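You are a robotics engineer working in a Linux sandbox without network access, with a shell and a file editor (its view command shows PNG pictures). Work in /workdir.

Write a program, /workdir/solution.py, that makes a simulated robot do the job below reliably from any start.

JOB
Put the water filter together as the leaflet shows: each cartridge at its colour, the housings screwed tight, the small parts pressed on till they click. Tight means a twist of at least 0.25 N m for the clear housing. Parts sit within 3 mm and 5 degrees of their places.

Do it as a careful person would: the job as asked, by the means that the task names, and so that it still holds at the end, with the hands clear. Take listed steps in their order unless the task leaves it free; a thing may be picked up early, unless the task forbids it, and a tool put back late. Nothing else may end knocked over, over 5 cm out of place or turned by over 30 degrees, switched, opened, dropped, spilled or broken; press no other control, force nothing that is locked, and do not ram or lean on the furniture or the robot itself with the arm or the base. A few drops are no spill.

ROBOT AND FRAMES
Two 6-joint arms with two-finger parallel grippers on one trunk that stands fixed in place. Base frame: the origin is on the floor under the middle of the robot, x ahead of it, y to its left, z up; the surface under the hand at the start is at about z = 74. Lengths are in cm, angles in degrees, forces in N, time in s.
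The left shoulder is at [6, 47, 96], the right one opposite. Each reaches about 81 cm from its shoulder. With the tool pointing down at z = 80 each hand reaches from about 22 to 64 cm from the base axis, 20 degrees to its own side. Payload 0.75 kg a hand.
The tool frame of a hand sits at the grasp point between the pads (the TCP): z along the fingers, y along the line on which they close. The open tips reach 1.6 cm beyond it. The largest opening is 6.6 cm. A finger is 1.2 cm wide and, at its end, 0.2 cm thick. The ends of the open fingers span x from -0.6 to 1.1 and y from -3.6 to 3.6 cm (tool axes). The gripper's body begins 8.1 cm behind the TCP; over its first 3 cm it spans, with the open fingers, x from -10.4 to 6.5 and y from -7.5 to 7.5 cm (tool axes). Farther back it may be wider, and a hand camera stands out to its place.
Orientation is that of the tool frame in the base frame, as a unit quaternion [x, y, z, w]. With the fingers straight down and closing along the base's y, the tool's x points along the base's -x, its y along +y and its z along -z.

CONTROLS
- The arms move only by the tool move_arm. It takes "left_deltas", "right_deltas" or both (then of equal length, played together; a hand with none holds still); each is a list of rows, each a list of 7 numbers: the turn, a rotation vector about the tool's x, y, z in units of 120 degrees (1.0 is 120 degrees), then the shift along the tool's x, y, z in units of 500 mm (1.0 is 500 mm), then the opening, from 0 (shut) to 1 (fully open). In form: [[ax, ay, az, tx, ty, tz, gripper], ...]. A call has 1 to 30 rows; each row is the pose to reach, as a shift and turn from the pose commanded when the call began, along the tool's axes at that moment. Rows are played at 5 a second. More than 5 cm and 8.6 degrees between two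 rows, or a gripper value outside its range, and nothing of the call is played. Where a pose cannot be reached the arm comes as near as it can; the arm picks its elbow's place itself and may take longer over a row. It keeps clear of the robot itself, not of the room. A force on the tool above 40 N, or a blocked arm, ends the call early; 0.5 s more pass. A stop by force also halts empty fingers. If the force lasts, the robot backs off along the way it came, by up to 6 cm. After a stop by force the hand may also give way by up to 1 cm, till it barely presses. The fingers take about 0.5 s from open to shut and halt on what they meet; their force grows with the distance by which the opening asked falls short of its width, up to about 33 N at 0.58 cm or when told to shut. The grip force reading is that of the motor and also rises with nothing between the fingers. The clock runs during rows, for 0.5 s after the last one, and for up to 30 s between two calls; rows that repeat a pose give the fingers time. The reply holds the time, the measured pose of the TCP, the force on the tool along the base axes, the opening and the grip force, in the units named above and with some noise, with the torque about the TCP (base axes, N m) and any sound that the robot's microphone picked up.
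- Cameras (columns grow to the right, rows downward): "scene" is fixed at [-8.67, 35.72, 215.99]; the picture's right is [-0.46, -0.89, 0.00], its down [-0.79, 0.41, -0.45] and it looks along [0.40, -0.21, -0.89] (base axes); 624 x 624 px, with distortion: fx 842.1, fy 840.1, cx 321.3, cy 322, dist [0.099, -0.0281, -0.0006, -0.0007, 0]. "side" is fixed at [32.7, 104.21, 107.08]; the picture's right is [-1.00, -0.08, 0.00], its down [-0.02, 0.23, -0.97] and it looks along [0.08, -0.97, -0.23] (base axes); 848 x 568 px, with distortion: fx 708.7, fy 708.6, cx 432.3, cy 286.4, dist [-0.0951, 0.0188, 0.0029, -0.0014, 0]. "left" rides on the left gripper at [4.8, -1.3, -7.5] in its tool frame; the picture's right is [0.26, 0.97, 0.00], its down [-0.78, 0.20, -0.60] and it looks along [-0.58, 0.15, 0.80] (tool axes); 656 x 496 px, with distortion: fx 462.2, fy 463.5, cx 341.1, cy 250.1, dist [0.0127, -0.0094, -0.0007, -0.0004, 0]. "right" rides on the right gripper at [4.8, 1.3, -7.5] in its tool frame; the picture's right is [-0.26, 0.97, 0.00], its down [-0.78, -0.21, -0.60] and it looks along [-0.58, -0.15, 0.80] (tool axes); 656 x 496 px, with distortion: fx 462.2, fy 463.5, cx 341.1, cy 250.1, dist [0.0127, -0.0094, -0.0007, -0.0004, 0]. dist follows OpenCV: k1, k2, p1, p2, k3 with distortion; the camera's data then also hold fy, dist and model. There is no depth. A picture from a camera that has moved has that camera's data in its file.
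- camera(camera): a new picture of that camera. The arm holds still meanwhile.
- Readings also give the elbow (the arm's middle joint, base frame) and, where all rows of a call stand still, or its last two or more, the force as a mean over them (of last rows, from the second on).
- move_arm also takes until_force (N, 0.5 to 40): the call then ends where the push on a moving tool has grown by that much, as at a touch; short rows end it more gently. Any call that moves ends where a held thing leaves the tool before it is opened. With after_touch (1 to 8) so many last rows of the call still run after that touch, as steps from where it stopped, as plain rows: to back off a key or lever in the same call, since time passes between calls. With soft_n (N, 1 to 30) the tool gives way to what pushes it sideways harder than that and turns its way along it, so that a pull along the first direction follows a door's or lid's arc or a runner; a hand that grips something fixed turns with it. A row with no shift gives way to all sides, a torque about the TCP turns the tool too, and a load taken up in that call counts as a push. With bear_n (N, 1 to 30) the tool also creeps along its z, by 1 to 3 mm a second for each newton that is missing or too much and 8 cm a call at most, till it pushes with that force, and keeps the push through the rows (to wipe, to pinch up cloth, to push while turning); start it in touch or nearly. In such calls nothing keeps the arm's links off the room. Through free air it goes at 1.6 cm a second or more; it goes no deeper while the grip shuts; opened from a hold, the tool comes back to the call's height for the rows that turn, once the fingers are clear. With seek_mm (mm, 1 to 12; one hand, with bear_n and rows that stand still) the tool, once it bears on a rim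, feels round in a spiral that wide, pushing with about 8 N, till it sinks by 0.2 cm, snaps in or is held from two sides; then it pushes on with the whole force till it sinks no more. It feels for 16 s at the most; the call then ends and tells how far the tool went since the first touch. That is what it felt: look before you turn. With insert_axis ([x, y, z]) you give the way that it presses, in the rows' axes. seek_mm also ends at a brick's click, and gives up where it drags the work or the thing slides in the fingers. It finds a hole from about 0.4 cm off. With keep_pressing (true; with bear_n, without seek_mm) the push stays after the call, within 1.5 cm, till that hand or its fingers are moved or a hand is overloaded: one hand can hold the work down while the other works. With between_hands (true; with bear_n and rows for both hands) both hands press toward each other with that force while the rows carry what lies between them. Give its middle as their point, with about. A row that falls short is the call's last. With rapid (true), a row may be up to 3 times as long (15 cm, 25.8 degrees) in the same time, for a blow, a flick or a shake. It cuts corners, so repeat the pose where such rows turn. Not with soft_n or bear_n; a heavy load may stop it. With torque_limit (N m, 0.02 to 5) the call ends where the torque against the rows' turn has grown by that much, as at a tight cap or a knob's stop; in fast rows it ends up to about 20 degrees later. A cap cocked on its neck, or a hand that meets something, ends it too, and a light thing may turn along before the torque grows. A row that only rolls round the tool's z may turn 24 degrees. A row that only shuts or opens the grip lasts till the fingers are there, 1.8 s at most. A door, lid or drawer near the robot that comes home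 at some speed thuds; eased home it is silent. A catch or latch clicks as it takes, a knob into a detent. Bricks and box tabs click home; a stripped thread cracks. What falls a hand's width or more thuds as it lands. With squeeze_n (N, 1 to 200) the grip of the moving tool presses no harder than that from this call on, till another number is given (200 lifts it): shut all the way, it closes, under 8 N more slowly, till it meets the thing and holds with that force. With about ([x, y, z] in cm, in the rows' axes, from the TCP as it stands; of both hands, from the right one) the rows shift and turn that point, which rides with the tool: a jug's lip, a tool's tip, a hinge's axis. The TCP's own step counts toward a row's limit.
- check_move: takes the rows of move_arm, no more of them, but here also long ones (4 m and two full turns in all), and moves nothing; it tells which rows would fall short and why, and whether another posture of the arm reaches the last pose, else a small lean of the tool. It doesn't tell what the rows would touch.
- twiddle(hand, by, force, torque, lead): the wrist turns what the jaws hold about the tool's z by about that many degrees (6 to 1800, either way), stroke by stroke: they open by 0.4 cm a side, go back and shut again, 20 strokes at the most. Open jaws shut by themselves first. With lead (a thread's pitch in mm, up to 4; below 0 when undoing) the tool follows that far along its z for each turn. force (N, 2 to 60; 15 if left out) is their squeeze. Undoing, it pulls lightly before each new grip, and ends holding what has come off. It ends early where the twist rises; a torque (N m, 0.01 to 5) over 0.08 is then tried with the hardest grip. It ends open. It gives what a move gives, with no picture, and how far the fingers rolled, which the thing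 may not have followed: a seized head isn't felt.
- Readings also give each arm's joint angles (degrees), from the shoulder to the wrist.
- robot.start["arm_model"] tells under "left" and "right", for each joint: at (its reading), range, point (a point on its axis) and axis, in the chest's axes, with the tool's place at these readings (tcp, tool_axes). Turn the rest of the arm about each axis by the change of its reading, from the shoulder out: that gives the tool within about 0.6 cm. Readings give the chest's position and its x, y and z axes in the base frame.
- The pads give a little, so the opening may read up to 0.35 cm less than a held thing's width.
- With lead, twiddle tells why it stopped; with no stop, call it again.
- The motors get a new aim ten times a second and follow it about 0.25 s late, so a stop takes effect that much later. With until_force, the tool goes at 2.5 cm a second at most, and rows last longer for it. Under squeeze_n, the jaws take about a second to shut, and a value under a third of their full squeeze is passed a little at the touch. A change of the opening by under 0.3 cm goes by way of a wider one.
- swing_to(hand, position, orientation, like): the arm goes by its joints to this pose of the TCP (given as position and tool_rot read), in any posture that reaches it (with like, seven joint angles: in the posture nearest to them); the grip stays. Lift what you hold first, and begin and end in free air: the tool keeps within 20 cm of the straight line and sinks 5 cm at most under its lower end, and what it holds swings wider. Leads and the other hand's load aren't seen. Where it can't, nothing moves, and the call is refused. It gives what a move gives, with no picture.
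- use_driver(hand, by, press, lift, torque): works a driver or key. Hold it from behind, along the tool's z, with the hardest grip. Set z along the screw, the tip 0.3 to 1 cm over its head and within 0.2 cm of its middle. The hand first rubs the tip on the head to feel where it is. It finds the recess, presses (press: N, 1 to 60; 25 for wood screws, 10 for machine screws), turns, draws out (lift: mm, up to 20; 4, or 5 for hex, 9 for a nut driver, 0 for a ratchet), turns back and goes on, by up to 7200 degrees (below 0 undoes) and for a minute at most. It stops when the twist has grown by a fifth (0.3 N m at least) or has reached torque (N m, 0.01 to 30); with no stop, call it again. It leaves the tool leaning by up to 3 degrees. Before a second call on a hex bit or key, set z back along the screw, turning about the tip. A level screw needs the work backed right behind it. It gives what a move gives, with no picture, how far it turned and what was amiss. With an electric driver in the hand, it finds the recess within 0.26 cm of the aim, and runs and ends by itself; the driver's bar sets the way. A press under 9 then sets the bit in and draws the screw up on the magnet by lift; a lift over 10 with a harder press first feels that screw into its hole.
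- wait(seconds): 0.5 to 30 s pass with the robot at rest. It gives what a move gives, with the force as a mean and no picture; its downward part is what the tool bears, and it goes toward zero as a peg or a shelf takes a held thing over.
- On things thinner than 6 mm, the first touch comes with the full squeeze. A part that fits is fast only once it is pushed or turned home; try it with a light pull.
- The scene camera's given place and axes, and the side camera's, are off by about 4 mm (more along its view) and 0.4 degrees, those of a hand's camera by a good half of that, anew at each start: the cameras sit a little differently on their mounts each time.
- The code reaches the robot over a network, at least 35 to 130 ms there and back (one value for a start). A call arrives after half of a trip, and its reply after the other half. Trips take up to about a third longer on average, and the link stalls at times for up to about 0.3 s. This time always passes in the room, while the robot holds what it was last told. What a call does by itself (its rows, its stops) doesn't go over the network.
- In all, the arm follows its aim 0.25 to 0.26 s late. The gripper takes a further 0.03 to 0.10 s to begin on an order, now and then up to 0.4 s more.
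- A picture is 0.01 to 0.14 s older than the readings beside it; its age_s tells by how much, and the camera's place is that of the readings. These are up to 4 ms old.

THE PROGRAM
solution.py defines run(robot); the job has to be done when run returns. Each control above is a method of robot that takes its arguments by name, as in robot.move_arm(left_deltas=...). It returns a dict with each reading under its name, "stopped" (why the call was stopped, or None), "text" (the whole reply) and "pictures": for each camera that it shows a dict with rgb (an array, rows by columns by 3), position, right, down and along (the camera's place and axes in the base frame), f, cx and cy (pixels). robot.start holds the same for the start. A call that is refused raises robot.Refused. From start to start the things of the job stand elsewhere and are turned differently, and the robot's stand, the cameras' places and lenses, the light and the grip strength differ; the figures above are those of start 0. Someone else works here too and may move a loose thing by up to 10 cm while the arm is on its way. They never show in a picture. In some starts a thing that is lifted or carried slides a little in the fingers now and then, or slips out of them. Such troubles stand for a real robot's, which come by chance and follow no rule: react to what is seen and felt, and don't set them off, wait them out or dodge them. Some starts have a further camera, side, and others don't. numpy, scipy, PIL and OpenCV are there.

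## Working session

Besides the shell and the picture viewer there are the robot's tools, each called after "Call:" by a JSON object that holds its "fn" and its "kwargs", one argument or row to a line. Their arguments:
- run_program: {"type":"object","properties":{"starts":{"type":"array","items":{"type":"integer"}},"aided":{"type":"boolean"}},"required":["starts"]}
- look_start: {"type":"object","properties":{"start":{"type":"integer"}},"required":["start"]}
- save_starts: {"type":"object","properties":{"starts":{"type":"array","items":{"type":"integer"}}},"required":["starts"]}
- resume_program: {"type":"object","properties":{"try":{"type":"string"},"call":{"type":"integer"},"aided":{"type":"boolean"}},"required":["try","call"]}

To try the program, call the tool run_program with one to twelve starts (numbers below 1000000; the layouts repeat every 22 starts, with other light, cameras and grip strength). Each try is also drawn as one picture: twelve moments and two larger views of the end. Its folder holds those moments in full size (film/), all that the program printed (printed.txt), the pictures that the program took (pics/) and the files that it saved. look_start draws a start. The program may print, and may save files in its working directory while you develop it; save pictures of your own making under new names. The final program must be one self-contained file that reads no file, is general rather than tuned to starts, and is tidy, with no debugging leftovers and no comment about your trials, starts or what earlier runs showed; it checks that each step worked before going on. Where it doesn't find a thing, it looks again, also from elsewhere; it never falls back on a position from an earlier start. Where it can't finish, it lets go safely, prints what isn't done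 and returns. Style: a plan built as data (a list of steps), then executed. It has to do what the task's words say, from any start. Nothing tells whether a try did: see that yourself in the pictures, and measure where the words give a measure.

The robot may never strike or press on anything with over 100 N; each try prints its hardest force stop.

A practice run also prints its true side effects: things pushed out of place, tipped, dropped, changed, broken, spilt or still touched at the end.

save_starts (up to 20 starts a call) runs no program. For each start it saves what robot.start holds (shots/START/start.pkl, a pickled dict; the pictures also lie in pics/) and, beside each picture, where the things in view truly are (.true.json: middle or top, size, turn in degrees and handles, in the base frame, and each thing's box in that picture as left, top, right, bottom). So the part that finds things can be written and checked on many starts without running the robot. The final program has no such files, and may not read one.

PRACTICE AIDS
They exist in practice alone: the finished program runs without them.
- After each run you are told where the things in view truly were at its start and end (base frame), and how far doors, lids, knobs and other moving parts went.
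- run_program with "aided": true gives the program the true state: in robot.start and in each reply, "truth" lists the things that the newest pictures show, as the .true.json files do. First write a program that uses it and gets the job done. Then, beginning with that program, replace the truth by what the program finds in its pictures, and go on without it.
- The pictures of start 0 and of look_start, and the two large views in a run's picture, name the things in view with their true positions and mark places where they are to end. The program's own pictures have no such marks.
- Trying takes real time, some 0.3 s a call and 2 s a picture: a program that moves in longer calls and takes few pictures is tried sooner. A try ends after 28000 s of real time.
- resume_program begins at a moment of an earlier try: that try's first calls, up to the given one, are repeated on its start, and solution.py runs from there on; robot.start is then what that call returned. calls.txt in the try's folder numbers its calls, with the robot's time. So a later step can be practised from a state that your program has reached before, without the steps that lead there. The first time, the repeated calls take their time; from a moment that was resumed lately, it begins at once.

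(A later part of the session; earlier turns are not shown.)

```bash
cd /workdir && cat src/a_kin.py src/b_arm.py src/f_parts.py
```

```text
import collections
import contextlib
import copy
import functools
import itertools

import cv2
import numpy as np
from scipy.linalg import block_diag
from scipy.sparse import coo_matrix
from scipy.sparse.csgraph import connected_components
from scipy.spatial import cKDTree
from scipy.spatial.transform import Rotation

# ---------------------------------------------------------------- kinematics
# Lengths are in cm, angles in degrees, forces in N. A pose is (position, rotation matrix).

TABLE = 74.0
UP = np.array([0.0, 0.0, 1.0])
ORIGIN = (np.zeros(3), np.eye(3))
HANDS = ("left", "right")
UPPER_ARM, ARM_CRANK, FOREARM, TOOL_LENGTH = 30.594, 11.31, 30.0, 20.0
JOINT_LOW = np.array([-150.0, -60.0, 16.0, -160.0, 8.0, -165.0])
JOINT_HIGH = np.array([150.0, 68.0, 160.0, 160.0, 122.0, 165.0])
JOINT_STOP = np.array([170.0, 69.8, 168.0, 170.0, 126.0, 169.8])
JOINT_STIFFNESS = np.array([43.0, 265.0, 227.0, 10.0, 37.0, 10.4])  # N m per rad
FULL_OPENING = 6.6


def rot_z(a):
    c, s = np.cos(np.radians(a)), np.sin(np.radians(a))
    return np.array([[c, -s, 0], [s, c, 0], [0, 0, 1]])


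def rot_y(a):
    c, s = np.cos(np.radians(a)), np.sin(np.radians(a))
    return np.array([[c, 0, s], [0, 1, 0], [-s, 0, c]])


def rot_vec(v):
    return cv2.Rodrigues(np.radians(np.asarray(v, float)))[0]


def turn_of(R):
    return Rotation.from_matrix(R).as_rotvec(degrees=True)


def norm(v):
    return np.linalg.norm(v, axis=-1)


def wrap(a):
    return (a + 180.0) % 360.0 - 180.0


def bearing(v):
    return np.degrees(np.arctan2(v[1], v[0]))


def heading(a):
    return rot_z(a)[:, 0]


def tool_rot(azimuth, tilt=0.0):
    """Fingers down, then swung up by tilt toward the azimuth; they close level, the camera is below."""
    return rot_z(azimuth) @ rot_y(180.0 - tilt)


def shoulder(hand):
    return np.array([6.0, 47.0 if hand == "left" else -47.0, 96.0])


def reach_to(points):
    """How far out from the nearer shoulder the points lie."""
    return np.min([norm((points - shoulder(hand))[..., :2]) for hand in HANDS], 0)


def chain(hand, q):
    """The tool's pose, and a point and the axis of each joint."""
    s = shoulder(hand)
    waist = rot_z(q[0])
    elbow = s + UPPER_ARM * (waist @ rot_y(q[1] + ARM_CRANK))[:, 2]
    fore = waist @ rot_y(q[1] + q[2])
    wrist = elbow + FOREARM * fore[:, 2]
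    rolled = fore @ rot_z(q[3])
    bent = rolled @ rot_y(q[4])
    R = bent @ rot_z(q[5])
    points = np.array([s, s, elbow, wrist, wrist, wrist])
    axes = np.array([UP, waist[:, 1], waist[:, 1], fore[:, 2], rolled[:, 1], bent[:, 2]])
    return wrist + TOOL_LENGTH * R[:, 2], R, points, axes


def forward(hand, q):
    return chain(hand, q)[:2]


def jacobian(hand, q):
    """Shift (cm) and turn (rad) of the tool for one radian of each joint."""
    p, _, points, axes = chain(hand, q)
    return np.vstack([np.cross(axes, p - points).T, axes.T])


def inverse(hand, p, R):
    """Joint angles for a pose or for a stack of poses; NaN where the arm is too short."""
    x, y, z = np.moveaxis(p - TOOL_LENGTH * R[..., 2] - shoulder(hand), -1, 0)
    cosine = (x * x + y * y + z * z - UPPER_ARM ** 2 - FOREARM ** 2) / (2 * UPPER_ARM * FOREARM)
    bend, waist = np.arccos(np.where(np.abs(cosine) <= 1, cosine, np.nan)), np.arctan2(y, x)
    lean = np.arctan2(np.hypot(x, y), z) - np.arctan2(FOREARM * np.sin(bend), UPPER_ARM + FOREARM * cosine)
    c0, s0, c, s = np.cos(waist), np.sin(waist), np.cos(lean + bend), np.sin(lean + bend)
    M = np.moveaxis([[c0 * c, s0 * c, -s], [-s0, c0, 0 * c], [c0 * s, s0 * s, c]], (0, 1), (-2, -1)) @ R
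    angles = [waist, lean, bend, np.arctan2(M[..., 1, 2], M[..., 0, 2]), np.arccos(np.clip(M[..., 2, 2], -1, 1)),
              np.arctan2(M[..., 2, 1], -M[..., 2, 0])]
    return np.degrees(np.stack(angles, -1)) + [0, -ARM_CRANK, ARM_CRANK, 0, 0, 0]


def strain(q):
    """How awkward postures are: stretched, near the joints' limits or twisted; infinite out of range."""
    near = np.maximum(1 - np.minimum(q - JOINT_LOW, JOINT_HIGH - q) / [15, 5, 16, 30, 16, 30], 0)
    stretched = np.maximum(52 - q[..., 2], 0) / 14
    cost = 2 * (near ** 2).sum(-1) + stretched ** 2 + 0.4 * np.sin(np.radians(q[..., 3])) ** 2
    return np.where(((q >= JOINT_LOW) & (q <= JOINT_HIGH)).all(-1), cost, np.inf)


class Trouble(Exception):
    """A step did not work as it should."""


# ---------------------------------------------------------------- one arm

class Arm:
    """Moves one arm in true poses: the joints' zero errors, their sag and their friction are allowed for."""

    def __init__(self, robot, hand):
        self.robot, self.hand = robot, hand
        self.offset = np.zeros(6)  # true joint angles less their readings
        self.bias = np.zeros(6)  # what the model of sag and friction has been seen to miss
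        self.way = np.zeros(6)  # the side from which each joint last arrived
        self.heard = ""
        self.stopped = False  # a stop leaves the command known only roughly, till the next swing
        self.read(robot.start)
        self.aim = self.q.copy()
        self.grip = 1.0

    def read(self, reply):
        j = reply[self.hand + "_joint angles"]
        side = -1.0 if self.hand == "left" else 1.0
        q = np.array([side * j[0], j[1], j[3], side * j[4], j[5], side * j[6]])
        J = np.radians(jacobian(self.hand, q)[:3])
        miss = np.array(reply[self.hand + "_position"]) - forward(self.hand, q)[0]
        self.q = q + J.T @ np.linalg.solve(J @ J.T + 0.1 * np.eye(3), miss)
        self.opening = reply[self.hand + "_opening"]
        self.force = np.array(reply[self.hand + "_contact_force"])
        self.torque = np.array(reply[self.hand + "_torque"])

    @property
    def pose(self):
        return forward(self.hand, self.q + self.offset)

    def solve(self, p, R):
        """The readings at which the tool truly has this pose, or None if they are out of range."""
        q = inverse(self.hand, np.asarray(p, float), R) - self.offset
        return q if np.all(q >= JOINT_LOW - 1.5) and np.all(q <= JOINT_HIGH + 1.5) else None

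    def aim_for(self, q, way):
        """The aim that brings the joints to q against gravity and friction."""
        out = norm((chain(self.hand, q)[2][3] - shoulder(self.hand))[:2])
        sag = np.array([0, 0.0265 * out, 0.35, 0, 0.004 * out, 0])
        slack = np.array([0.17, 0.2 + 0.0125 * out, 0.32, 0.13, 0.12, 0.08])
        return q - sag + way * slack + self.bias

    def swing(self, p, R):
        """Goes through free air to a pose as read, after which the command is known exactly."""
        self.read(self.robot.swing_to(hand=self.hand, position=[float(v) for v in p],
                                      orientation=Rotation.from_matrix(R).as_quat().tolist()))
        self.aim, self.bias, self.stopped = inverse(self.hand, p, R), np.zeros(6), False

    def send(self, aims, grip=None, **options):
        """Plays a row for each set of joint aims, more where they lie far apart; tells if all were played."""
        self.grip = self.grip if grip is None else grip
        steps, last = [], self.aim
        for aim in aims:
            aim = np.minimum(aim, JOINT_STOP)
            steps += self.arc(last, aim, 4.8, 8.2)
            last = aim
        for k in range(0, len(steps), 30):
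            p0, R0 = forward(self.hand, self.aim)
            poses = [forward(self.hand, aim) for aim in steps[k:k + 30]]
            rows = [[float(v) for v in (*turn_of(R0.T @ R) / 120, *R0.T @ (p - p0) / 50, self.grip)]
                    for p, R in poses]
            reply = self.robot.move_arm(**{self.hand + "_deltas": rows}, **options)
            self.read(reply)
            self.heard += str(reply.get("heard", ""))
            if reply["stopped"]:
                self.bias, self.stopped = np.zeros(6), True
                self.aim = self.aim_for(self.q, 0)
                return False
            self.aim = steps[k:k + 30][-1]
        return True

    def follow(self, path, rest=0, push=(0, 0, 0), **options):
        """Follows a list of joint readings, a row each, with the aim kept ahead by the friction and the push."""
        aims, last = [], self.q
        for q in path:
            self.way = np.clip(0.5 * self.way + (q - last) / 0.12, -1, 1)
            aims.append(self.aim_for(q, self.way) + self.lead(q, push))
            last = q
        return self.send(aims + aims[-1:] * rest, **options)

    def line(self, start, end, step=3.8, turn=6.5):
        """Joint readings along a straight line between two poses, or None if it leaves the arm's reach."""
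        (p0, R0), (p1, R1) = start, end
        v = turn_of(R0.T @ R1)
        count = int(np.ceil(max(norm(p1 - p0) / step, norm(v) / turn, 1)))
        path = [self.solve(p0 + (p1 - p0) * t, R0 @ rot_vec(v * t)) for t in np.arange(1, count + 1) / count]
        return None if any(q is None for q in path) else path

    def arc(self, q0, q1, step=3.8, turn=6.5):
        """Joint readings that run evenly from one posture to another."""
        marks = np.linspace(0, 1, 2 + int(np.abs(q1 - q0).max() / 4))
        poses = [forward(self.hand, q0 + (q1 - q0) * t) for t in marks]
        least = np.abs(q1 - q0).max() / (len(marks) - 1) / (1.8 * turn) + 1e-6
        cost = [max(norm(b[0] - a[0]) / step, norm(turn_of(a[1].T @ b[1])) / turn, least)
                for a, b in itertools.pairwise(poses)]
        done = np.r_[0, np.cumsum(cost)]
        count = int(np.ceil(done[-1]))
        return [q0 + (q1 - q0) * t for t in np.interp(np.arange(1, count + 1) / count * done[-1], done, marks)]

    def error(self, p, R):
        here, turned = self.pose
        return p - here, turn_of(R @ turned.T)

    def settle(self, p, R, across=0.09, height=0.2, tries=4):
        """Corrects the pose in free air till it is within the tolerances."""
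        q = self.solve(p, R)
        for _ in range(tries):
            shift, turn = self.error(p, R)
            if q is None or norm(shift[:2]) < across and abs(shift[2]) < height and norm(turn) < 1.0:
                return
            miss = q - self.q
            self.bias += 0.5 * miss
            self.way = np.where(np.abs(miss) > 0.1, np.sign(miss), self.way)
            self.send([self.aim_for(q, self.way)] * 2)

    def lead(self, q, force):
        """The lead of the joints' aims with which the tool pushes with this force."""
        torques = jacobian(self.hand, q + self.offset)[:3].T @ np.asarray(force, float) / 100
        return np.degrees(torques / JOINT_STIFFNESS)

    def press(self, q, force):
        """Presses down with a force, with the joints aimed at q."""
        self.way = np.sign(self.lead(q, -UP)) * [0, 1, 1, 0, 1, 0]
        return self.send([self.aim_for(q, self.way) + self.lead(q, -force * share * UP) for share in (0.7, 1, 1, 1)])

    def relax(self):
        """Eases a push off by small steps, so that nothing is jerked up."""
        self.way = np.sign(self.lead(self.q, -UP)) * [0, 0.6, 0.6, 0, 0.6, 0]
        self.send(self.arc(self.aim, self.aim_for(self.q, self.way), 0.5, 1.0))

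    def set_grip(self, width, **options):
        self.send([self.aim], min(width / FULL_OPENING, 1.0), **options)


# ---------------------------------------------------------------- the filter
# A part's origin is the middle of its underside; the base's is the middle of its top, with x along it.

BASE_SIZE = np.array([35.0, 14.0, 3.6])
SOCKETS = [(-12.0, 2.5), (-3.5, 2.5), (5.0, 2.5)]
PATCH = (-2.4, -4.0)  # a socket's colour patch, from its middle
POSTS = {"elbow": (-15.0, -4.6), "drain cap": (0.8, -4.8), "spout": (13.5, 3.0), "knob": (13.5, -4.0)}
BASE_SHAPE = np.array(
    [upright(0, 1.37, 2.35, 2.0, at) for at in SOCKETS]
    + [upright(0.2, 1.5, 0.48, 0, at, ends=False) for at in SOCKETS]
    + [upright(0, 1.1, radius, 0, at) for at, radius in zip(POSTS.values(), (0.46, 0.39, 0.57, 0.33))])
SWAN_NECK = [(x, 0, z) for x, z in ((0, 3.9), (0, 12.35), (0.3, 13.75), (1.4, 14.65), (3, 15.05), (4.65, 14.85),
                                    (5.75, 14.25), (6, 13.1), (6, 11.6))]
SHAPES = {name: np.array(tubes, float) for name, tubes in {
    "seal": [upright(0, 0.38, 2.93, 2.42)],
    "cartridge": [upright(0, 7.8, 1.95, 0.66)],
    "end cap": [upright(0, 0.85, 0.55), upright(0.85, 1.15, 1.7), upright(1.15, 2.28, 0.87)],
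    "housing": [upright(0, 1.5, 2.87, 2.4), upright(1.5, 9.25, 2.78, ends=False, opaque=False),
                upright(1.5, 9.3, 2.42, opaque=False), upright(9.5, 9.7, 2.32, opaque=False)],
    "drain cap": [upright(0, 1.98, 0.97), upright(1.98, 2.16, 0.78)],
    "elbow": [upright(0, 2.79, 1.17), upright(2.79, 3.08, 0.9), [1.1, 0, 2.19, 2.4, 0, 2.19, 0.43, 0, 1, 1]],
    "spout": [upright(0, 3.41, 1.77)] + [[*a, *b, 0.39, 0, 0, 1] for a, b in itertools.pairwise(SWAN_NECK)],
    "knob": [upright(0, 2.15, 1.46), upright(2.15, 2.47, 1.15)],
    "post": [upright(0, 1.1, 0.45)]}.items()}
NOTHING = np.zeros((0, 10))
RACK_HEIGHT, CLUTTER_HEIGHT = 1.6, 11.0

# Colours as ranges of View.hues.
COLOURS = {name: np.array(hues).T for name, hues in {
    "red": [(0.55, 1.4), (-0.45, 0.0), (-1.8, 0.3)],
    "orange": [(0.42, 0.8), (-0.8, -0.36), (-1.4, 0.3)],
    "yellow": [(0.1, 0.45), (-1.8, -0.7), (-1.2, 0.3)],
    "green": [(-0.9, -0.35), (-0.7, -0.2), (-1.7, 0.2)],
    "blue": [(-1.0, -0.28), (0.38, 1.1), (-1.7, 0.3)],
    "clear": [(-0.4, -0.04), (-0.08, 0.4), (-1.5, -0.3)],
    "black": [(-0.1, 0.12), (-0.16, 0.14), (-2.8, -1.0)],
    "white": [(-0.04, 0.09), (-0.14, 0.06), (-0.7, 0.3)],
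    "chrome": [(-0.1, 0.07), (-0.13, 0.12), (-2.5, 0.5)],
    "wood": [(0.15, 0.27), (-0.42, -0.24), (-0.55, 0.1)],
    "brown": [(0.15, 0.36), (-0.24, -0.1), (-2.0, -0.66)]}.items()}
WOOD = np.array([0.83, 0.685, 0.515])  # the table against the white of the base
PARTS = ([("seal", "red")] * 3 + [("cartridge", colour) for colour in ("orange", "black", "white")]
         + [("housing", "clear")] * 3 + [("end cap", "blue")] * 3
         + [("drain cap", "yellow"), ("elbow", "green"), ("knob", "black"), ("spout", "chrome")])
POINTED = ("elbow", "spout")

# For each kind the heights over the base at which it ends, at which it is let go, and of the lip it must clear.
Seat = collections.namedtuple("Seat", "end leave lip")
SEATS = {"seal": Seat(0.0, 0.0, 1.37), "cartridge": Seat(0.0, 0.0, 1.5), "end cap": Seat(6.95, 6.95, 7.8),
         "housing": Seat(0.4, 1.4, 9.25), **dict.fromkeys(POSTS, Seat(0.0, 0.0, 1.1))}
THREAD_PITCH = 0.33
Step = collections.namedtuple("Step", "kind colour at yaw")


class Part:
    def __init__(self, kind, colour):
        self.kind, self.colour, self.shape = kind, colour, SHAPES[kind]
        self.name = f"{colour} {kind}"
        self.pose = None  # in the room while it is loose and known
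        self.seat = self.step = None  # its pose on the base and its step of the plan, once it is fitted
        self.missed_at = np.zeros((0, 3))  # where it seemed to be but was not
        self.snags = 0.0  # added costs of the arms and holds with which there was trouble

    def miss(self):
        around = middle(self.shape, self.pose) + grid((2, 0.8), (2, 0.8), (0, 1))
        self.pose, self.missed_at = None, np.vstack([self.missed_at, around])


def resting(shape, R, at, floor):
    """The pose in which a shape with this turn rests on a floor, its middle over a spot."""
    tubes = placed(shape, (np.zeros(3), R))
    slope = norm(unit(tubes[:, 3:6] - tubes[:, :3])[:, :2])
    lowest = (np.minimum(tubes[:, 2], tubes[:, 5]) - tubes[:, 6] * slope).min()
    return np.r_[np.asarray(at)[:2] - middle(shape, (np.zeros(3), R))[:2], floor - lowest], R


def middle(shape, pose):
    return pose[0] + pose[1][:, 2] * shape[:, 5].max() / 2
```

```bash
cd /workdir && cat src/k_work.py src/h_room.py
```

```text
# ---------------------------------------------------------------- moving and looking

# The views from which an arm first sees the table: how far out, how far aside, how high and how much rolled.
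TOUR = ((34, 0, 98, 0), (38, -25, 110, 15), (50, -20, 96, -20), (54, -10, 101, 5), (56, 8, 96, 25),
        (50, 22, 108, -25), (40, 25, 96, 0), (48, 4, 116, 30), (48, 0, 95, -35))


def parked(hand):
    azimuth = -84 if hand == "left" else 84
    return shoulder(hand) + 27 * heading(azimuth) + 5 * UP, tool_rot(azimuth)


class Lookout:
    """Moves the arms clear of things, one at a time, and keeps the picture of the room up to date."""

    def __init__(self, robot):
        self.robot, self.room = robot, None
        self.arms = [Arm(robot, hand) for hand in HANDS]
        self.cameras = {arm: HandCamera(arm) for arm in self.arms}
        self.arm = self.arms[0]  # the one that may be out over the table
        self.measured_by = None  # the arm whose camera last measured the base
        self.part = self.held = None  # the part in the hand, and its pose in the tool frame
        self.scene_shift, self.scene_white = np.zeros(3), None
        self.doubted = []

    def reach(self, pose):
        q = self.arm.solve(*pose)
        if q is None:
            raise Trouble("a pose is out of reach")
        return q

    def follow(self, path):
        if not self.arm.follow(path, rest=1):
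            raise Trouble("the arm was stopped")

    def travel(self, q):
        if np.abs(q - self.arm.q).max() > 1:
            load = placed(self.part.shape, self.held) if self.part else NOTHING
            self.follow(route(self.arm, q, self.room.points(), self.room.floor, load))

    def glide(self, pose, step=1.5):
        path = self.arm.line(self.arm.pose, pose, step)
        if path is None:
            raise Trouble("a pose is out of reach")
        self.follow(path)

    def park(self):
        self.travel(self.reach(parked(self.arm.hand)))
        if self.arm.stopped:
            self.arm.swing(*parked(self.arm.hand))

    def use(self, arm):
        if arm is not self.arm or arm.stopped:
            self.park()
            self.arm = arm

    def look(self):
        return self.cameras[self.arm].look()

    def scene(self):
        view = View(self.robot.camera(camera="scene")["pictures"]["scene"])
        view.p, view.white = view.p + self.scene_shift, self.scene_white or white_of([view])
        return view

    def covers(self):
        """Tubes over the arms and what they hold."""
        load = placed(placed(self.part.shape, self.held), self.arm.pose) if self.part else NOTHING
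        return np.vstack([load] + [arm_tubes(arm) for arm in self.arms])

    def tour(self, arm, centre):
        """Pictures of the table from high above it, from many sides; the arm ends parked."""
        side, views = 1 if arm.hand == "left" else -1, []
        sight = arm.pose[1].T @ self.cameras[arm].snap().R[:, 2]
        for out, aside, z, roll in TOUR:
            p = shoulder(arm.hand) + out * heading(bearing(centre - shoulder(arm.hand)) + side * aside)
            p[2] = z
            d = centre - p
            tilt = np.clip(54 + np.degrees(np.arctan2(d[2], norm(d[:2]) + 7)), 0, 50)
            q = arm.solve(p, tool_rot(bearing(d) - 9 * side, tilt) @ rot_vec(side * roll * sight))
            if q is not None:
                arm.follow(arm.arc(arm.q, q), rest=1)
                views.append(self.cameras[arm].snap())
        arm.follow(arm.arc(arm.q, arm.solve(*parked(arm.hand))))
        return views

    def survey(self):
        """Calibrates the arms and finds all things; gives the cartridges' colours in the order of the sockets."""
        for arm in self.arms:
            arm.swing(*parked(arm.hand))
        scene = self.scene()
        self.scene_white = tuple(scene.white)
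        guess = fit_base(BASE_SHAPE, find_base(scene), [scene], NOTHING, 1.8, 0.01)[0]
        tours = [self.tour(arm, guess[0] + [6, 0, -2]) for arm in self.arms]
        spots, miss = calibrate(list(self.cameras.values()), tours)
        for camera, tour in zip(self.cameras.values(), tours):
            camera.white = white_of(tour)
            for view in tour:
                view.white = camera.white
        views, scene = tours[0][::2] + tours[1][::2], self.scene()
        guess = fit_base(BASE_SHAPE, find_base(scene), [scene], NOTHING, 1.8, 0.01)[0]
        base, share = fit_base(BASE_SHAPE, [guess], views, NOTHING, 1.8, 0.5)
        note('survey', miss, share, base[0], bearing(base[1][:, 0]), [arm.offset for arm in self.arms])
        if miss > 1 or share < 0.4:
            raise Trouble("the base is not found")
        self.scene_shift = self.scene_shift + base[0] - guess[0]
        scene.p = scene.p + base[0] - guess[0]
        self.room = Room(base, find_leaflet(spots, base))
        self.find_parts(scene, views, [False])
        self.room.map_clutter(scene, self.covers(), views)
        return read_patches(base, views)

    def missing(self):
        return [part for part in self.room.parts if part.pose is None and not part.seat and part is not self.part]

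    def find_parts(self, view, witnesses, ways):
        """Seeks the parts whose places are not known: standing, or also toppled."""
        for part in self.missing():
            score, pose = max((self.room.search(part, view, witnesses, self.covers(), toppled) for toppled in ways),
                              key=lambda found: found[0])
            note('found', part.name, score, pose and (pose[0], pose[1][:, 2], bearing(pose[1][:, 0])))
            if score > 0.16:
                self.room.put(part, pose)

    def look_again(self):
        """Parks, and seeks the base if it has been moved and the parts whose places are not known."""
        self.park()
        scene, room = self.scene(), self.room
        if room.base_has_moved(scene, self.covers()):
            others = np.vstack([self.covers(), room.loose_tubes()])
            guess = min(find_base(scene), key=lambda pose: norm(turn_of(pose[1] @ room.base[1].T)))
            guesses = [(np.r_[guess[0][:2], room.base[0][2]], guess[1]), room.base]
            room.base = fit_base(room.filter_shape(), guesses, [scene], others, 1.8, 0.01)[0]
            self.measured_by = None
        for part in room.gone(scene, self.covers()):
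            part.pose = None
        self.find_parts(scene, [], [False, True])

    def look_round(self):
        """Seeks the missing parts with the hands' cameras."""
        for part in self.missing():
            part.missed_at = np.zeros((0, 3))
        for arm in self.arms:
            if self.missing():
                self.use(arm)
                self.park()
                views = self.tour(arm, self.room.base[0] * [0.8, 1, 1])
                for view in views:
                    self.cameras[arm].place(view)
                for view in views:
                    self.find_parts(view, [other for other in views if other is not view], [False, True])

    def watch(self):
        """Checks from above that nothing has been moved."""
        scene = self.scene()
        moved = self.room.gone(scene, self.covers()) + ["base"] * self.room.base_has_moved(scene, self.covers())
        moved = [thing for thing in moved if thing not in self.doubted]
        self.doubted += moved
        for part in self.room.loose():
            if part in moved:
                part.pose = None
        if moved:
            raise Trouble("something has been moved")

    def observe(self, tubes, others, count):
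        """Pictures of the tubes from one or two sides."""
        views, mount = [], self.cameras[self.arm].mount
        self.arm.grip = 1.0
        for q in viewpoints(self.arm, mount, skin(tubes), self.room, others, count):
            self.travel(q)
            if self.arm.opening < FULL_OPENING - 0.2:
                self.arm.set_grip(FULL_OPENING)
            views.append(self.look())
        return views

    def inspect(self, kind, seat, *unsure):
        """Looks at a seat from two sides and measures the base anew, by all but the unsure parts on it."""
        room = self.room
        tubes = placed(SHAPES[kind], within(room.base, seat))
        views = self.observe(tubes, room.tubes(unsure), 2)
        others = np.vstack([room.loose_tubes()] + [tubes] * len(unsure))
        base, share = room.base, 0.0
        for wide in (0.5, 2.0, 4.0):
            if share < (0.5 if wide < 4 else 0.4):
                base, share = max((base, share), fit_base(room.filter_shape(unsure), [room.base], views, others,
                                                          wide, 0.1), key=lambda fit: fit[1])
        note('base', base[0] - room.base[0], bearing(base[1][:, 0]) - bearing(room.base[1][:, 0]), share)
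        if share < 0.34:
            raise Trouble("the base is not where it was")
        room.base, self.measured_by = base, self.arm
        return views

    def locate(self, part, views, wide):
        """Measures a loose part anew; the last of the views must show it too."""
        others, (p, R) = self.room.tubes([part]), part.pose
        astray = self.room.astray(part)
        yaws = np.arange(-3, 4) * 5 * wide if R[2, 2] < 0.85 or part.kind in POINTED else [0]
        guesses = [(p, rot_z(yaw) @ R) for yaw in yaws]
        if astray and R[2, 2] > 0.999 and wide > 1:
            guesses += [(p + rise * UP, rot_vec(lean * heading(way)) @ R)
                        for rise, lean in ((0.7, 16), (1.2, 0)) for way in range(0, 360, 45 if lean else 360)]
        spread = [0.3, 0.3, 0.04 + 0.1 * (len(views) > 1) + 0.2 * astray, *[0.01 + 3 * astray] * 2, len(yaws) - 0.99]
        found = sorted((best_near(part, [guess], views, others, wide) for guess in guesses), key=lambda item: -item[0])
        pose, share = max((fit_shape(part.shape, pose, views, others, spread, (10, 6, 4, 3, 2))
                           for _, pose in found[:3]), key=lambda fit: fit[1])
        if share < 0.45 and len(views) > 1 and wide > 1:
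            pose, share = max((pose, share), any_slant(part, middle(part.shape, (p, R)), views, others),
                              key=lambda fit: fit[1])
            note('any slant', share)
        score = best_near(part, [pose], views[-1:], others, 0.15)[0]
        note('locate', part.name, pose[0] - p, turn_of(pose[1] @ R.T), share, score, shown(part, pose, views[-1], others))
        shot(views[-1], [placed(part.shape, pose)], 'locate')
        if share < 0.3 or score < 0.15 and shown(part, pose, views[-1], others) > 0.2:
            part.miss()
            raise Trouble(f"the {part.name} is not where it was")
        part.pose = pose


# ---------------------------------------------------------------- the room

PLATFORM = [9, 0, 83] + grid((8, 2), (58, 2), (0, 1))  # the top of what the arms stand on


def shell(tubes, step=0.8):
    """Points all over the outside of tubes."""
    points = [np.zeros((0, 3))]
    for tube in tubes:
        a, b, outer = tube[:3], tube[3:6], tube[6]
        ring = outer * circle(unit(b - a), int(4 + 6.3 * outer / step))
        points += [centre + ring for centre in np.linspace(a, b, 2 + int(norm(b - a) / step))]
        points += [end + ring[::2] / 2 for end in (a, b) if not tube[7]]
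    return np.vstack(points)


def patches(spots, least):
    """Those of the spots that lie together with at least so many others."""
    tree = cKDTree(spots)
    patch = connected_components(tree.sparse_distance_matrix(tree, 0.7, output_type="coo_matrix"))[1]
    return spots[np.bincount(patch)[patch] >= least]


def arm_tubes(arm):
    """Tubes that cover an arm in a picture."""
    p, R, points, _ = chain(arm.hand, arm.q + arm.offset)
    gripper = [((0, 0, -23), (0, 0, 0), 4), ((0, -8, -9.5), (0, 8, -9.5), 3.5), ((7, 0, -10), (-12, 0, -12), 3)]
    links = [(points[0] - 20 * UP, points[0], 8), (points[0], points[2], 5), (points[2], points[3], 5)]
    links += [(p + R @ a, p + R @ b, radius) for a, b, radius in gripper]
    return np.array([[*a, *b, radius, 0, 0, 1] for a, b, radius in links])


class Room:
    """What is known of the table: the base, the parts on and round it, and the things that must stay put."""

    def __init__(self, base, leaflet):
        self.base, self.leaflet, self.floor = base, leaflet, base[0][2] - BASE_SIZE[2]
        self.parts = [Part(*kind) for kind in PARTS]
        foot, R, (width, length) = leaflet
        sheet = foot + (grid((width / 2, 1.2), (length / 2, 1.2), (0, 1)) + [0, length / 2, 0]) @ R.T
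        self.fixed = np.vstack([sheet, PLATFORM])

    def loose(self):
        return [part for part in self.parts if part.pose is not None]

    def put(self, part, pose):
        """Notes where a loose part is; what was taken for something tall at that spot was the part itself."""
        part.pose = pose
        self.fixed = self.fixed[cKDTree(shell(placed(part.shape, pose))[:, :2]).query(self.fixed[:, :2])[0] > 0.7]

    def astray(self, part):
        """Whether a loose part is toppled, or on or against the base."""
        return bool(part.pose[1][2, 2] < 0.999 or beyond_base(self.base, part.pose[0]) < part.shape[:, 6].max())

    def filter_shape(self, without=()):
        """The base with the parts fitted so far, in its own frame."""
        return np.vstack([BASE_SHAPE] + [placed(part.shape, part.seat)
                                         for part in self.parts if part.seat and part not in without])

    def loose_tubes(self, without=()):
        return np.vstack([NOTHING] + [placed(part.shape, part.pose) for part in self.loose() if part not in without])

    def tubes(self, without=()):
        return np.vstack([placed(self.filter_shape(without), self.base), self.loose_tubes(without)])

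    def points(self, without=()):
        """Points on everything that stands on the table."""
        box = grid(*[(half, half / round(half / 0.9)) for half in BASE_SIZE / 2])
        box = box[(np.abs(box[:, :2]) > BASE_SIZE[:2] / 2 - 0.1).any(1) | (box[:, 2] > BASE_SIZE[2] / 2 - 0.1)]
        return np.vstack([self.fixed, self.base[0] + (box - UP * BASE_SIZE[2] / 2) @ self.base[1].T,
                          shell(self.tubes(without))])

    def seat(self, step):
        """The pose on the base in which the part of a step is let go; an end cap goes by its cartridge."""
        under = [part.seat for part in self.parts
                 if step.kind == "end cap" and part.kind == "cartridge" and part.seat and part.step.at == step.at]
        foot = under[0] if under else (np.r_[step.at, 0], np.eye(3))
        return foot[0] + SEATS[step.kind].leave * foot[1][:, 2], rot_z(step.yaw)

    def open_table(self, step, margin):
        """Spots of the table, less those under the base or the leaflet or within `margin` of them."""
        spots, (foot, R, (width, _)) = table_spots(step, z=self.floor), self.leaflet
        local = (spots - foot) @ R
        covered = (np.abs(local[:, 0]) < width / 2 + margin) & (local[:, 2] < margin)
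        return spots[~covered & (beyond_base(self.base, spots) > margin)]

    def search(self, part, view, witnesses, others, toppled=False):
        """The most likely resting pose of a part and its score: sought in one view, judged also by the others."""
        table = self.open_table(0.35, 0.5)
        floors = [table + UP * RACK_HEIGHT * (part.kind == "seal" and not toppled)]
        if toppled:
            floors.append(self.base[0] + grid(*[(half, 0.35) for half in BASE_SIZE[:2] / 2], (0, 1)) @ self.base[1].T)
        taken = np.vstack([shell(self.loose_tubes([part])), shell(placed(self.filter_shape(), self.base)),
                           part.missed_at])
        turns, found = stances(part.kind, False) + (stances(part.kind, True) if toppled else []), []
        others = np.vstack([others, self.tubes([part])])
        if part.colour == "chrome":
            view = without_known(view, shell(others))
        for spots in floors:
            spots = spots[(reach_to(spots) < 81) & (spots[:, 0] > 23 - 3 * toppled) & (spots[:, 1] < 58 + 8 * toppled)]
            found += sightings(part, view, spots[cKDTree(taken[:, :2]).query(spots[:, :2])[0] > 0.7], turns)
        judged = [(0.0, None)]
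        for score, pose in sorted(found, key=lambda item: -item[0])[:8]:
            if score < 0.6 * judged[0][0] or self.overlaps(part, pose) or shown(part, pose, view, others) < 0.2:
                continue
            seen = [v for v in witnesses if shown(part, pose, v, others) > 0.45]
            if len(seen) > 1:
                seen = sorted(seen, key=lambda v: norm(v.p - pose[0]))[:5]
                yaws = {"elbow": range(0, 360, 20), "spout": (-15, 0, 15)}.get(part.kind, [0])
                second, better = best_near(part, [(pose[0], rot_z(yaw) @ pose[1]) for yaw in yaws], seen, others, 1.0)
                score, pose = (score + second) / 2, better if second > 0.2 else pose
            judged.append((score * (0.65 if witnesses and len(seen) < 2 else 1), pose))
            judged.sort(key=lambda item: -item[0])
        return judged[0]

    def gone(self, view, covers):
        """The loose parts whose colour the view does not show where they should be."""
        shifts, found = grid((0.6, 0.3), (0.6, 0.3), (0, 1)), []
        for part in self.loose():
            others = np.vstack([covers, self.tubes([part])])
            if shown(part, part.pose, view, others) > 0.6:
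                score = colour_scores(view, placed(part.shape, part.pose), others, shifts, COLOURS[part.colour]).max()
                note('    weak', part.name, score) if score < 0.55 else 0
                found += [part] * bool(score < 0.3)
        return found

    def base_has_moved(self, view, covers):
        """Whether the view shows the table where the rim of the base should be."""
        rim = grid((16.5, 0.75), (6, 0.75), (0, 1))
        rim = self.base[0] + rim[(np.abs(rim[:, :2]) > [16.4, 5.9]).any(1)] @ self.base[1].T
        rim = rim[visible(view, rim, np.vstack([covers, self.tubes()]))]
        return int((view.likeness(COLOURS["wood"], view.project(rim)) > 0.5).sum()) > 8 if len(rim) else False

    def overlaps(self, part, pose):
        """Whether the part would share its place with another one."""
        own = placed(part.shape, pose)
        return any(norm((middle(part.shape, pose) - middle(other.shape, other.pose))[:2])
                   < 0.8 * (own[:, 6].max() + other.shape[:, 6].max()) for other in self.loose() if other is not part)

    def map_clutter(self, view, arms, witnesses):
        """Marks what else stands on the table, from a view from above in which tubes cover the arms:
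        brown things are low, and other spots where no view shows wood are taken to be tall."""
        spots, solid = self.open_table(0.6, 1.0), self.tubes()
        solid[:, 6:] = solid[:, 6:] * [1, 0, 0, 0] + [0.6, 0, 0, 1]
        solid[:, 2] -= 0.5
        spots = spots[visible(view, spots, np.vstack([solid, arms]))]
        pixels = view.project(spots + 0.7 * UP)
        wood = sum(v.sample(cv2.erode(v.likeness(COLOURS["wood"]) * v.clear, np.ones((3, 3))), v.project(spots)) > 0.5
                   for v in witnesses)
        low = spots[view.likeness(COLOURS["brown"], pixels) > 0.5]
        tall = spots[(view.sample(view.hues, pixels)[:, 0] < 0.07) & (wood < 2)]
        low, tall = patches(low, 40), patches(tall, 4)
        columns = np.unique(tall[:, :2].round(), axis=0) @ np.eye(2, 3) + UP * self.floor
        ribs = shell(self.rack_ribs())
        low[:, 2] += np.where(cKDTree(np.vstack([ribs, PLATFORM])).query(low)[0] < 4, 0.5, 0.95)
        self.fixed = np.vstack([self.fixed, ribs, low]
                               + [columns + UP * z for z in np.linspace(0.5, CLUTTER_HEIGHT, 8)])

    def rack_ribs(self):
        """The ribs on which the seals lie; they run across the row of seals."""
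        seals = np.array([part.pose[0] for part in self.loose() if part.kind == "seal"])
        if len(seals) < 2:
            return NOTHING
        along = np.linalg.svd((seals - seals.mean(0)) * [1, 1, 0])[2][0]
        return np.array([[*middle_ - 3.8 * np.cross(UP, along), *middle_ + 3.8 * np.cross(UP, along), 0.25, 0, 0, 1]
                         for seal in seals for middle_ in seal - 0.25 * UP + np.outer([-1.5, 1.5], along)])
```

```bash
cd /workdir && cat src/i_plan.py; cat dev/pl.py; cat /tmp/pu.py; cat dev/hook.py dev/ck.py
```

```text
# ---------------------------------------------------------------- keeping clear

def box_gap(*beyond):
    """The distance from a box, given how far points lie beyond each pair of its faces."""
    return np.sqrt(sum(np.maximum(d, 0) ** 2 for d in beyond)) + np.minimum(functools.reduce(np.maximum, beyond), 0)


def tube_gap(points, tubes):
    axis, length = unit(tubes[:, 3:6] - tubes[:, :3]), norm(tubes[:, 3:6] - tubes[:, :3])
    along = points @ axis.T - (tubes[:, :3] * axis).sum(1)
    apart = (points ** 2).sum(1)[:, None] - 2 * points @ tubes[:, :3].T + (tubes[:, :3] ** 2).sum(1)
    radial = np.sqrt(np.maximum(apart - along ** 2, 0))
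    return box_gap(radial - tubes[:, 6], np.abs(along - length / 2) - length / 2).min(initial=9)


def finger_gap(points, opening):
    """The least distance of points in the tool frame from the fingers."""
    x, y, z = points[(np.abs(points - [0, 0, -3]) < [6, 9.5, 8]).all(1)].T
    low, high, inner, outer = (np.interp(-z, -FINGER[:, 0], FINGER[:, k]) for k in range(1, 5))
    side = np.abs(y) - opening / 2
    return box_gap(np.maximum(low - x, x - high), np.maximum(inner - side, side - outer),
                   np.maximum(z - FINGER[0, 0], FINGER[-1, 0] - z)).min(initial=9)


def body_gap(points, hand):
    """The least distance of points in the tool frame from the rail, the bracket, the wrist and the camera."""
    x, y, z = points[(np.abs(points - [-2, 0, -15]) < [13, 11, 12]).all(1)].T
    y = y if hand == "right" else -y
    return min(gap.min(initial=9) for gap in (
        box_gap(np.abs(x) - np.interp(np.abs(y), [3, 7.5], [3.3, 2.2]), np.abs(y) - 7.5, np.abs(z + 9.6) - 1.5),
        box_gap(np.abs(x + 7) - 4, np.abs(y) - 2.2, np.abs(z + 11.75) - 2.25),
        box_gap(np.hypot(x, y) - 3.5, np.abs(z + 16.5) - 7),
        np.sqrt((x - 5.4) ** 2 + (y - 1.45) ** 2 + np.maximum(z + 8.3, 0) ** 2 + np.minimum(z + 11, 0) ** 2) - 1.4))


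BODY_CORNERS = np.array([(x, side * y, z) for side in (-1, 1) for x, y, z in (
    (6.6, 2.0, -7.4), (6.8, 2.0, -11), (2.2, 7.5, -8.1), (-2.2, 7.5, -8.1), (-11, 2.2, -9.5), (-11, 2.2, -14))])


def heights(p, R, opening):
    """The lowest point of the fingers and of the gripper's body, for a pose or for a stack of poses."""
    fingers = np.array([finger_corners(opening, side) for side in (-1, 1)]).reshape(-1, 3)
    return [p[..., 2] + (R[..., 2, :] @ corners.T).min(-1) for corners in (fingers, BODY_CORNERS)]


def forearm(hand, q):
    points = chain(hand, q)[2]
    return np.array([[*points[2], *points[3], 3.5, 0, 0, 1]])


def clearance(arm, q, points, floor, opening, load):
    """How far the arm, with the tubes that it carries, is from the points and the table in this posture."""
    p, R = forward(arm.hand, q + arm.offset)
    local, carried = (points - p) @ R, placed(load, (p, R))
    near = local[norm(local) < 19]
    slope = norm(unit(carried[:, 3:6] - carried[:, :3])[:, :2])
    lowest = (np.minimum(carried[:, 2], carried[:, 5]) - carried[:, 6] * slope).min(initial=200)
    return min(finger_gap(near, opening), body_gap(local, arm.hand), tube_gap(near, load),
               tube_gap(points[points[:, 2] > floor + 8], forearm(arm.hand, q + arm.offset)),
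               min(lowest, *heights(p, R, opening)) - floor)


def raised(arm, q, level, back=0):
    """A posture with the tool turned the same way, but back along its fingers and at this height at least;
    it is drawn in as far as need be."""
    p, R = forward(arm.hand, q + arm.offset)
    p = p - back * R[:, 2]
    inward = unit((shoulder(arm.hand) - p) * [1, 1, 0])
    poses = ((p + max(level - p[2], 0) * UP + drawn * inward, R) for drawn in range(24))
    return next((found for found in itertools.starmap(arm.solve, poses) if found is not None), q)


def route(arm, goal, points, floor, load):
    """Joint readings that lead to the goal, as low as the things on the table allow."""
    def gaps(path):
        return np.array([clearance(arm, q, points, floor, arm.opening, load) for q in path])

    ends, best = np.minimum(gaps([arm.q, goal]), 3), (np.inf,)
    for level, back in itertools.product((0, 85, 90, 95, 101, 107, 113), (0, 7)):
        stops = [arm.q, raised(arm, arm.q, 0, back), raised(arm, arm.q, level, back),
                 raised(arm, goal, level, back), raised(arm, goal, 0, back), goal]
        legs = [(a, b) for a, b in itertools.pairwise(stops) if np.abs(b - a).max() > 0.05] or [(arm.q, goal)]
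        fine = [q for a, b in legs for q in arm.arc(a, b, 2.0, 7.0)]
        steps = np.arange(1, len(fine) + 1)
        wanted = np.minimum(np.minimum(ends[0] + 0.4 * steps, ends[1] + 0.4 * steps[::-1]) - 0.5, 2.8)
        best = min(best, (max((wanted - gaps(fine)).max(), 0), level, legs), key=lambda item: item[0])
        if best[0] == 0:
            break
    if best[0] > 1.6:
        raise Trouble("there is no clear way")
    return [q for a, b in best[2] for q in arm.arc(a, b) + [b]][:-1]


# ---------------------------------------------------------------- choosing grasps

# Ways to hold each part: the height on it, its width there, the spot of the pads (x, z), and a cost.
GRIPS = {"seal": [(0.19, 5.86, 0.35, 1.0, 0), (0.19, 5.86, 0.66, 1.45, 3)],
         "cartridge": [(5.2, 3.9, 0.3, 0.6, 0), (6.5, 3.9, 0.3, 1.1, 2)],
         "end cap": [(1.95, 1.74, 0.42, 1.25, 0), (1.0, 3.4, 0.3, 1.0, 4)],
         "housing": [(7.2, 5.56, 0.3, 0.6, 0), (8.5, 5.56, 0.3, 0.9, 1)],
         "drain cap": [(1.3, 1.94, 0.3, 1.0, 0), (1.7, 1.94, 0.42, 1.3, 1)],
         "elbow": [(1.8, 2.34, 0.3, 0.9, 0), (2.3, 2.34, 0.42, 1.25, 1)],
         "spout": [(2.3, 3.5, 0.3, 0.9, 0), (5.4, 0.8, 0.3, 0.6, 2), (9.0, 0.8, 0.3, 0.6, 5)],
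         "knob": [(1.5, 2.92, 0.3, 0.9, 0)],
         "post": [(0.55, 0.9, 0.42, 1.25, 0)]}
TILTS = (0, 10, 18, 26, 34, 41, 48, 55, 61, 90, 125, -50)
SPINS = np.arange(0, 360, 10)
TO_PICK, TO_LEAVE = 2.4, 1.2  # how much wider than the part the fingers open
LIFT = 3.5  # how far a part goes straight up from the table
REGRASP = 5.0  # the cost of setting a part down and taking it anew


class Hold:
    """One way to hold a kind of part: the tool's poses in the part's frame, one for each spin round its axis."""

    def __init__(self, kind, grip, tilt):
        self.height, self.width, x, z, cost = grip
        self.kind, self.pad, self.tilt = kind, np.array([x, 0, z]), tilt
        self.R = np.array([tool_rot(spin, tilt) for spin in SPINS])
        self.p = self.height * UP - self.R @ self.pad
        own = shell(SHAPES[kind], 0.3)
        wider = own[(norm(own[:, :2]) > self.width / 2 + 0.15)]
        self.cost = np.full(len(SPINS), cost + min(((tilt - 28) / 24) ** 2, 3.0))
        for k, (p, R) in enumerate(zip(self.p, self.R)):
            fingers = min(finger_gap((wider - p) @ R + [0, 0, back], opening)
                          for back, opening in ((0, self.width), (2, self.opening(TO_LEAVE)), (4, FULL_OPENING)))
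            body = body_gap((own - p) @ R, "right")
            self.cost[k] += cramp(min(5 * fingers, body)) / 2

    def opening(self, more):
        return min(self.width + more, FULL_OPENING)

    def under(self, tool, pose):
        """How far the fingertips stand out under a seal in this pose, for the tool's pose or poses."""
        return np.maximum(pose[0][2] - heights(*tool, self.width)[0], 0) * (self.kind == "seal")

    def letting_go(self, tool, pose):
        """The tool's pose or poses, raised till the fingertips are level with this pose of a seal."""
        return tool[0] + np.multiply.outer(self.under(tool, pose), UP), tool[1]


@functools.cache
def holds(kind):
    return [Hold(kind, grip, tilt) for grip in GRIPS[kind] for tilt in TILTS]


def cramp(gap):
    return 6 * max(1 - gap / 2.5, 0) ** 2 if gap > 0.25 else np.inf


def stand_costs(arm, hold, p, R, points, room, rise, more, enough=None, anywhere=False):
    """The cost of each of several tool poses at which a part is taken or left. The tool goes `rise` straight up
    with the part, and back along its fingers without it. Only the `enough` easiest poses that work are judged.
    With `anywhere`, the arm's reach is left out of account."""
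    opening, floor = hold.opening(more), room.floor
    ground = np.where(beyond_base(room.base, p) < 0, room.base[0][2], floor)
    moves = [(p, opening), (p - 4 * R[:, :, 2], opening), (p + rise * UP, hold.width)]
    q = np.array([inverse(arm.hand, at, R) - arm.offset for at, _ in moves])
    tips, body = heights(p, R, opening)
    cost = np.where((tips > ground - 0.2) & (body > floor + 0.5), 0.0 if anywhere else strain(q).max(0), np.inf)
    worked = 0
    for k in np.argsort(cost)[:np.isfinite(cost).sum()]:
        if worked == enough:
            cost[k] = np.inf
            continue
        above = points[points[:, 2] > min(tips[k], body[k] - 2.5) - 0.03]
        beside = above[:, 2] > max(tips[k] - 0.03, ground[k] + 0.01)
        link = NOTHING if anywhere else forearm(arm.hand, q[0, k] + arm.offset)
        gap = min(body[k] - floor, tube_gap(above[above[:, 2] > floor + 8], link))
        for at, width in moves:
            if gap > 0.25:
                local = (above - at[k]) @ R[k]
                gap = min(gap, 2.5 * finger_gap(local[beside], width), body_gap(local, arm.hand))
        cost[k] += cramp(gap)
        worked += gap > 1.8
    return cost


def nearby(points, pose):
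    return points[norm((points - pose[0])[:, :2]) < 32]


def all_stands(arms, kind, room, pose, points, rise, more, leaving=False, every=False):
    """The costs of taking or leaving a part in this pose, by arm, hold and spin."""
    points, enough = nearby(points, pose), None if every or kind in POINTED else 2
    costs = np.full((len(arms), len(holds(kind)), len(SPINS)), np.inf)
    for (i, arm), (j, hold) in itertools.product(enumerate(arms), enumerate(holds(kind))):
        if np.isfinite(hold.cost).any():
            tool = pose[0] + hold.p @ pose[1].T, pose[1] @ hold.R
            costs[i, j] = stand_costs(arm, hold, *(hold.letting_go(tool, pose) if leaving else tool),
                                      points, room, rise, more, enough)
    return costs
import sys; sys.path.insert(0,'/workdir/dev')
from all import *
import all as A
ARMS=[Arm.__new__(Arm) for h in HANDS]
for a,h in zip(ARMS,HANDS): a.hand=h; a.offset=np.zeros(6); a.opening=6.6; a.q=inverse(h,*parked(h))
def mount(h):
    s=-1 if h=='left' else 1; R=np.array([[-.26*s,.97,0],[-.78,-.21*s,-.6],[-.58,-.15*s,.8]]).T; u,_,vt=np.linalg.svd(R); return np.array([4.8,1.3*s,-7.5]),u@vt
def dry(room,verbose=True):
    for _ in range(5):
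        far=too_far(room.base)
        if far.max()<=(1.5 if _==0 else .5): break
        pull=choose_pull(ARMS,room); print('  far',far,pull and (pull[0].hand,pull[2],[p.name for p in room.loose() if Fitter.blocks(None,p,pull)]))
        if not pull: break
        room.base=pull[3][-1]
    plan=make_plan(room,('white','black','orange')); e=shut_in(ARMS,room,plan); plan=e+[s for s in plan if s not in e]; o=''
    for step in plan:
        t0=time.time(); o+=f' | {step.kind[:4]}'
        for hop in range(8):
            j=choose_journey(ARMS,room,[p for p in room.loose() if (p.kind,p.colour)==(step.kind,step.colour)],step); p=j.part
            o+=f" {'' if j.step else 'ASIDE:'+p.kind}{j.arm.hand[0].upper()}{j.hold.tilt}:{j.cost:.0f}"
            if j.cost==np.inf: break
            a=j.arm
            try:
                V=viewpoints(a,mount(a.hand),skin(placed(p.shape,p.pose)),room,room.tubes([p]),1)
                a.q=V[0]; route(a,a.solve(*j.grasp(4)),room.points(),room.floor,NOTHING)
                g=j.grasp(); held=relative(g,p.pose); p.pose=None; a.q=a.solve(g[0]+UP*j.rise,g[1])
                pose,final=j.next_stop(held,True)
                t=tool_for((pose[0]+UP*(rise_from(p.kind) if final else LIFT),pose[1]),held)
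                route(a,a.solve(*t),room.points(),room.floor,placed(p.shape,held))
                if final:
                    p.step,p.seat=step,room.seat(step); t=tool_for(pose,held); a.q=a.solve(t[0]-4*t[1][:,2],t[1])
                    V=viewpoints(a,mount(a.hand),skin(placed(p.shape,pose)),room,room.tubes([p]),2); route(a,V[0],room.points(),room.floor,NOTHING)
                    if p.kind=='housing':
                        r=turning_range(ARMS,room,(pose[0],np.eye(3)),room.points()); o+=f' turn {r[0].hand[0]}{r[1].tilt}/{r[2]-r[3]}'; p.seat=(p.seat[0]-UP,p.seat[1])
                    break
                p.pose=pose
            except Trouble as t: o+=f' !{t}'; p.step,p.seat,p.pose=step,room.seat(step),None; break
        if time.time()-t0>12: o+=f' ({time.time()-t0:.0f}s)'
    print(o,flush=True)
if __name__=='__main__':
    for s in sys.argv[1:]:
        room=pickle.load(open(f'/tmp/room_{s}.pkl','rb')); t0=time.time(); print(s)
        for p in room.parts: p.step=None
        room.fixed=np.vstack([room.fixed,PLATFORM]); dry(room); print('  ',round(time.time()-t0))
from ck import *
from pl import ARMS
def show(room,needs,step=None):
    for k in range(8):
        t0=time.time(); n=needs() if callable(needs) else needs
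        c=step and seat_stands(ARMS,room,step,room.points(room.loose())).min(); tf=too_far(n,flat(room.base[0]),flat(room.base[1][:,0]))
        if (c<9 if step else tf<(.8 if k else 1.8)): print('   done',c,tf); return
        p=Pull(ARMS,room,n); print('  ',c,round(tf,1),'->',round(p.missed,1),p.arm.hand,p.post,p.hold.tilt,'az',round(bearing(p.grasp[1][:,1])-90),p.length*p.way,p.bases[-1][0],round(bearing(p.bases[-1][1][:,0])),[q.name for q in room.loose() if p.length and Fitter.blocks(None,q,p)],f'{time.time()-t0:.1f}s')
        if not p.length: return
        room.base=p.bases[-1]
for name in sys.argv[1:]:
    room=ck(name,44).room if '_' in name else pickle.load(open(f'/workdir/keep/room_{name}.pkl','rb'))
    for p in room.parts: p.snags=0.; p.step=None; p.shape=SHAPES[p.kind]
    print(name); show(room,ALL_SEATS); plan=make_plan(room,('white','black','orange')); print('  early',shut_in(ARMS,room,plan))
    for step in plan:
        if step.kind in POSTS: print('  ',step.kind,end=''); show(room,lambda:[wrist_need(ARMS,room,step)],step)
        part=next(p for p in room.parts if (p.kind,p.colour)==step[:2] and not p.seat); part.pose,part.step,part.seat=None,step,(np.r_[step.at,SEATS[step.kind].end],rot_z(step.yaw))
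# development only: logs every call of the robot
import pickle,time,glob,io,os,numpy as np
_f=open('log.txt','w'); T0=time.time()
np.set_printoptions(precision=2,suppress=True,linewidth=220)
def say(*a): print(*a,file=_f,flush=True)
class Spy:
    def __init__(s,r): s._r=r; s.start=r.start; s.Refused=r.Refused; s.n=0; s.t=r.start.get('time_s',0); s.last=r.start; s.truth=r.start.get('truth'); s.out=open('calls.pkl','wb'); s.keep('start',{},r.start)
    def keep(s,name,kw,o):
        pickle.dump((name,kw,{k:({c:{a:b for a,b in d.items() if a!='rgb'} for c,d in v.items()} if k=='pictures' else v) for k,v in o.items()}),s.out); s.out.flush()
    def __getattr__(s,name):
        f=getattr(s._r,name)
        def g(**kw):
            o=f(**kw); s.n+=1; s.keep(name,kw,o); s.t=o.get('time_s',s.t); s.last=o; s.truth=o.get('truth',s.truth)
            extra=[l for l in o['text'].split('\n') if not l.startswith(('left_','right_','chest','time_s','truth')) and 'joints allow' not in l]
            if extra and name!='camera': say(f'   [{s.n} t={s.t}]',' | '.join(extra)[:400])
            return o
        return g
class _P(pickle.Pickler):
    def persistent_id(s,o): return 'robot' if isinstance(o,Spy) else None
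def checkpoint(robot,state,name=''):
    with open(f'ck_{robot.n}.pkl','wb') as f: _P(f).dump(state)
    say(f'== checkpoint {robot.n} t={robot.t} real={time.time()-T0:.0f} {name}')
def restore(robot,run,n):
    class U(pickle.Unpickler):
        def persistent_load(s,i): return robot
    robot.n=n
    return U(open(f'/workdir/runs/{run}/ck_{n}.pkl','rb')).load()
import sys,glob,re; sys.path.insert(0,'/workdir/dev')
import all as A
from all import *
def ck(run,n=None):
    d=glob.glob(f'/workdir/runs/{run}')[0]; ns=sorted(int(f.split('_')[-1][:-4]) for f in glob.glob(d+'/ck_*.pkl')); k=max(x for x in ns if n is None or x<=n)
    class U(pickle.Unpickler):
        def persistent_load(s,i): return None
    return U(open(f'{d}/ck_{k}.pkl','rb')).load()[0]
def log(run): return open(f'/workdir/runs/{run}/log.txt').read().split('\n')
def ws(run): return sorted(int(f[-8:-4]) for f in glob.glob(f'/workdir/runs/{run}/w*.pkl'))
```

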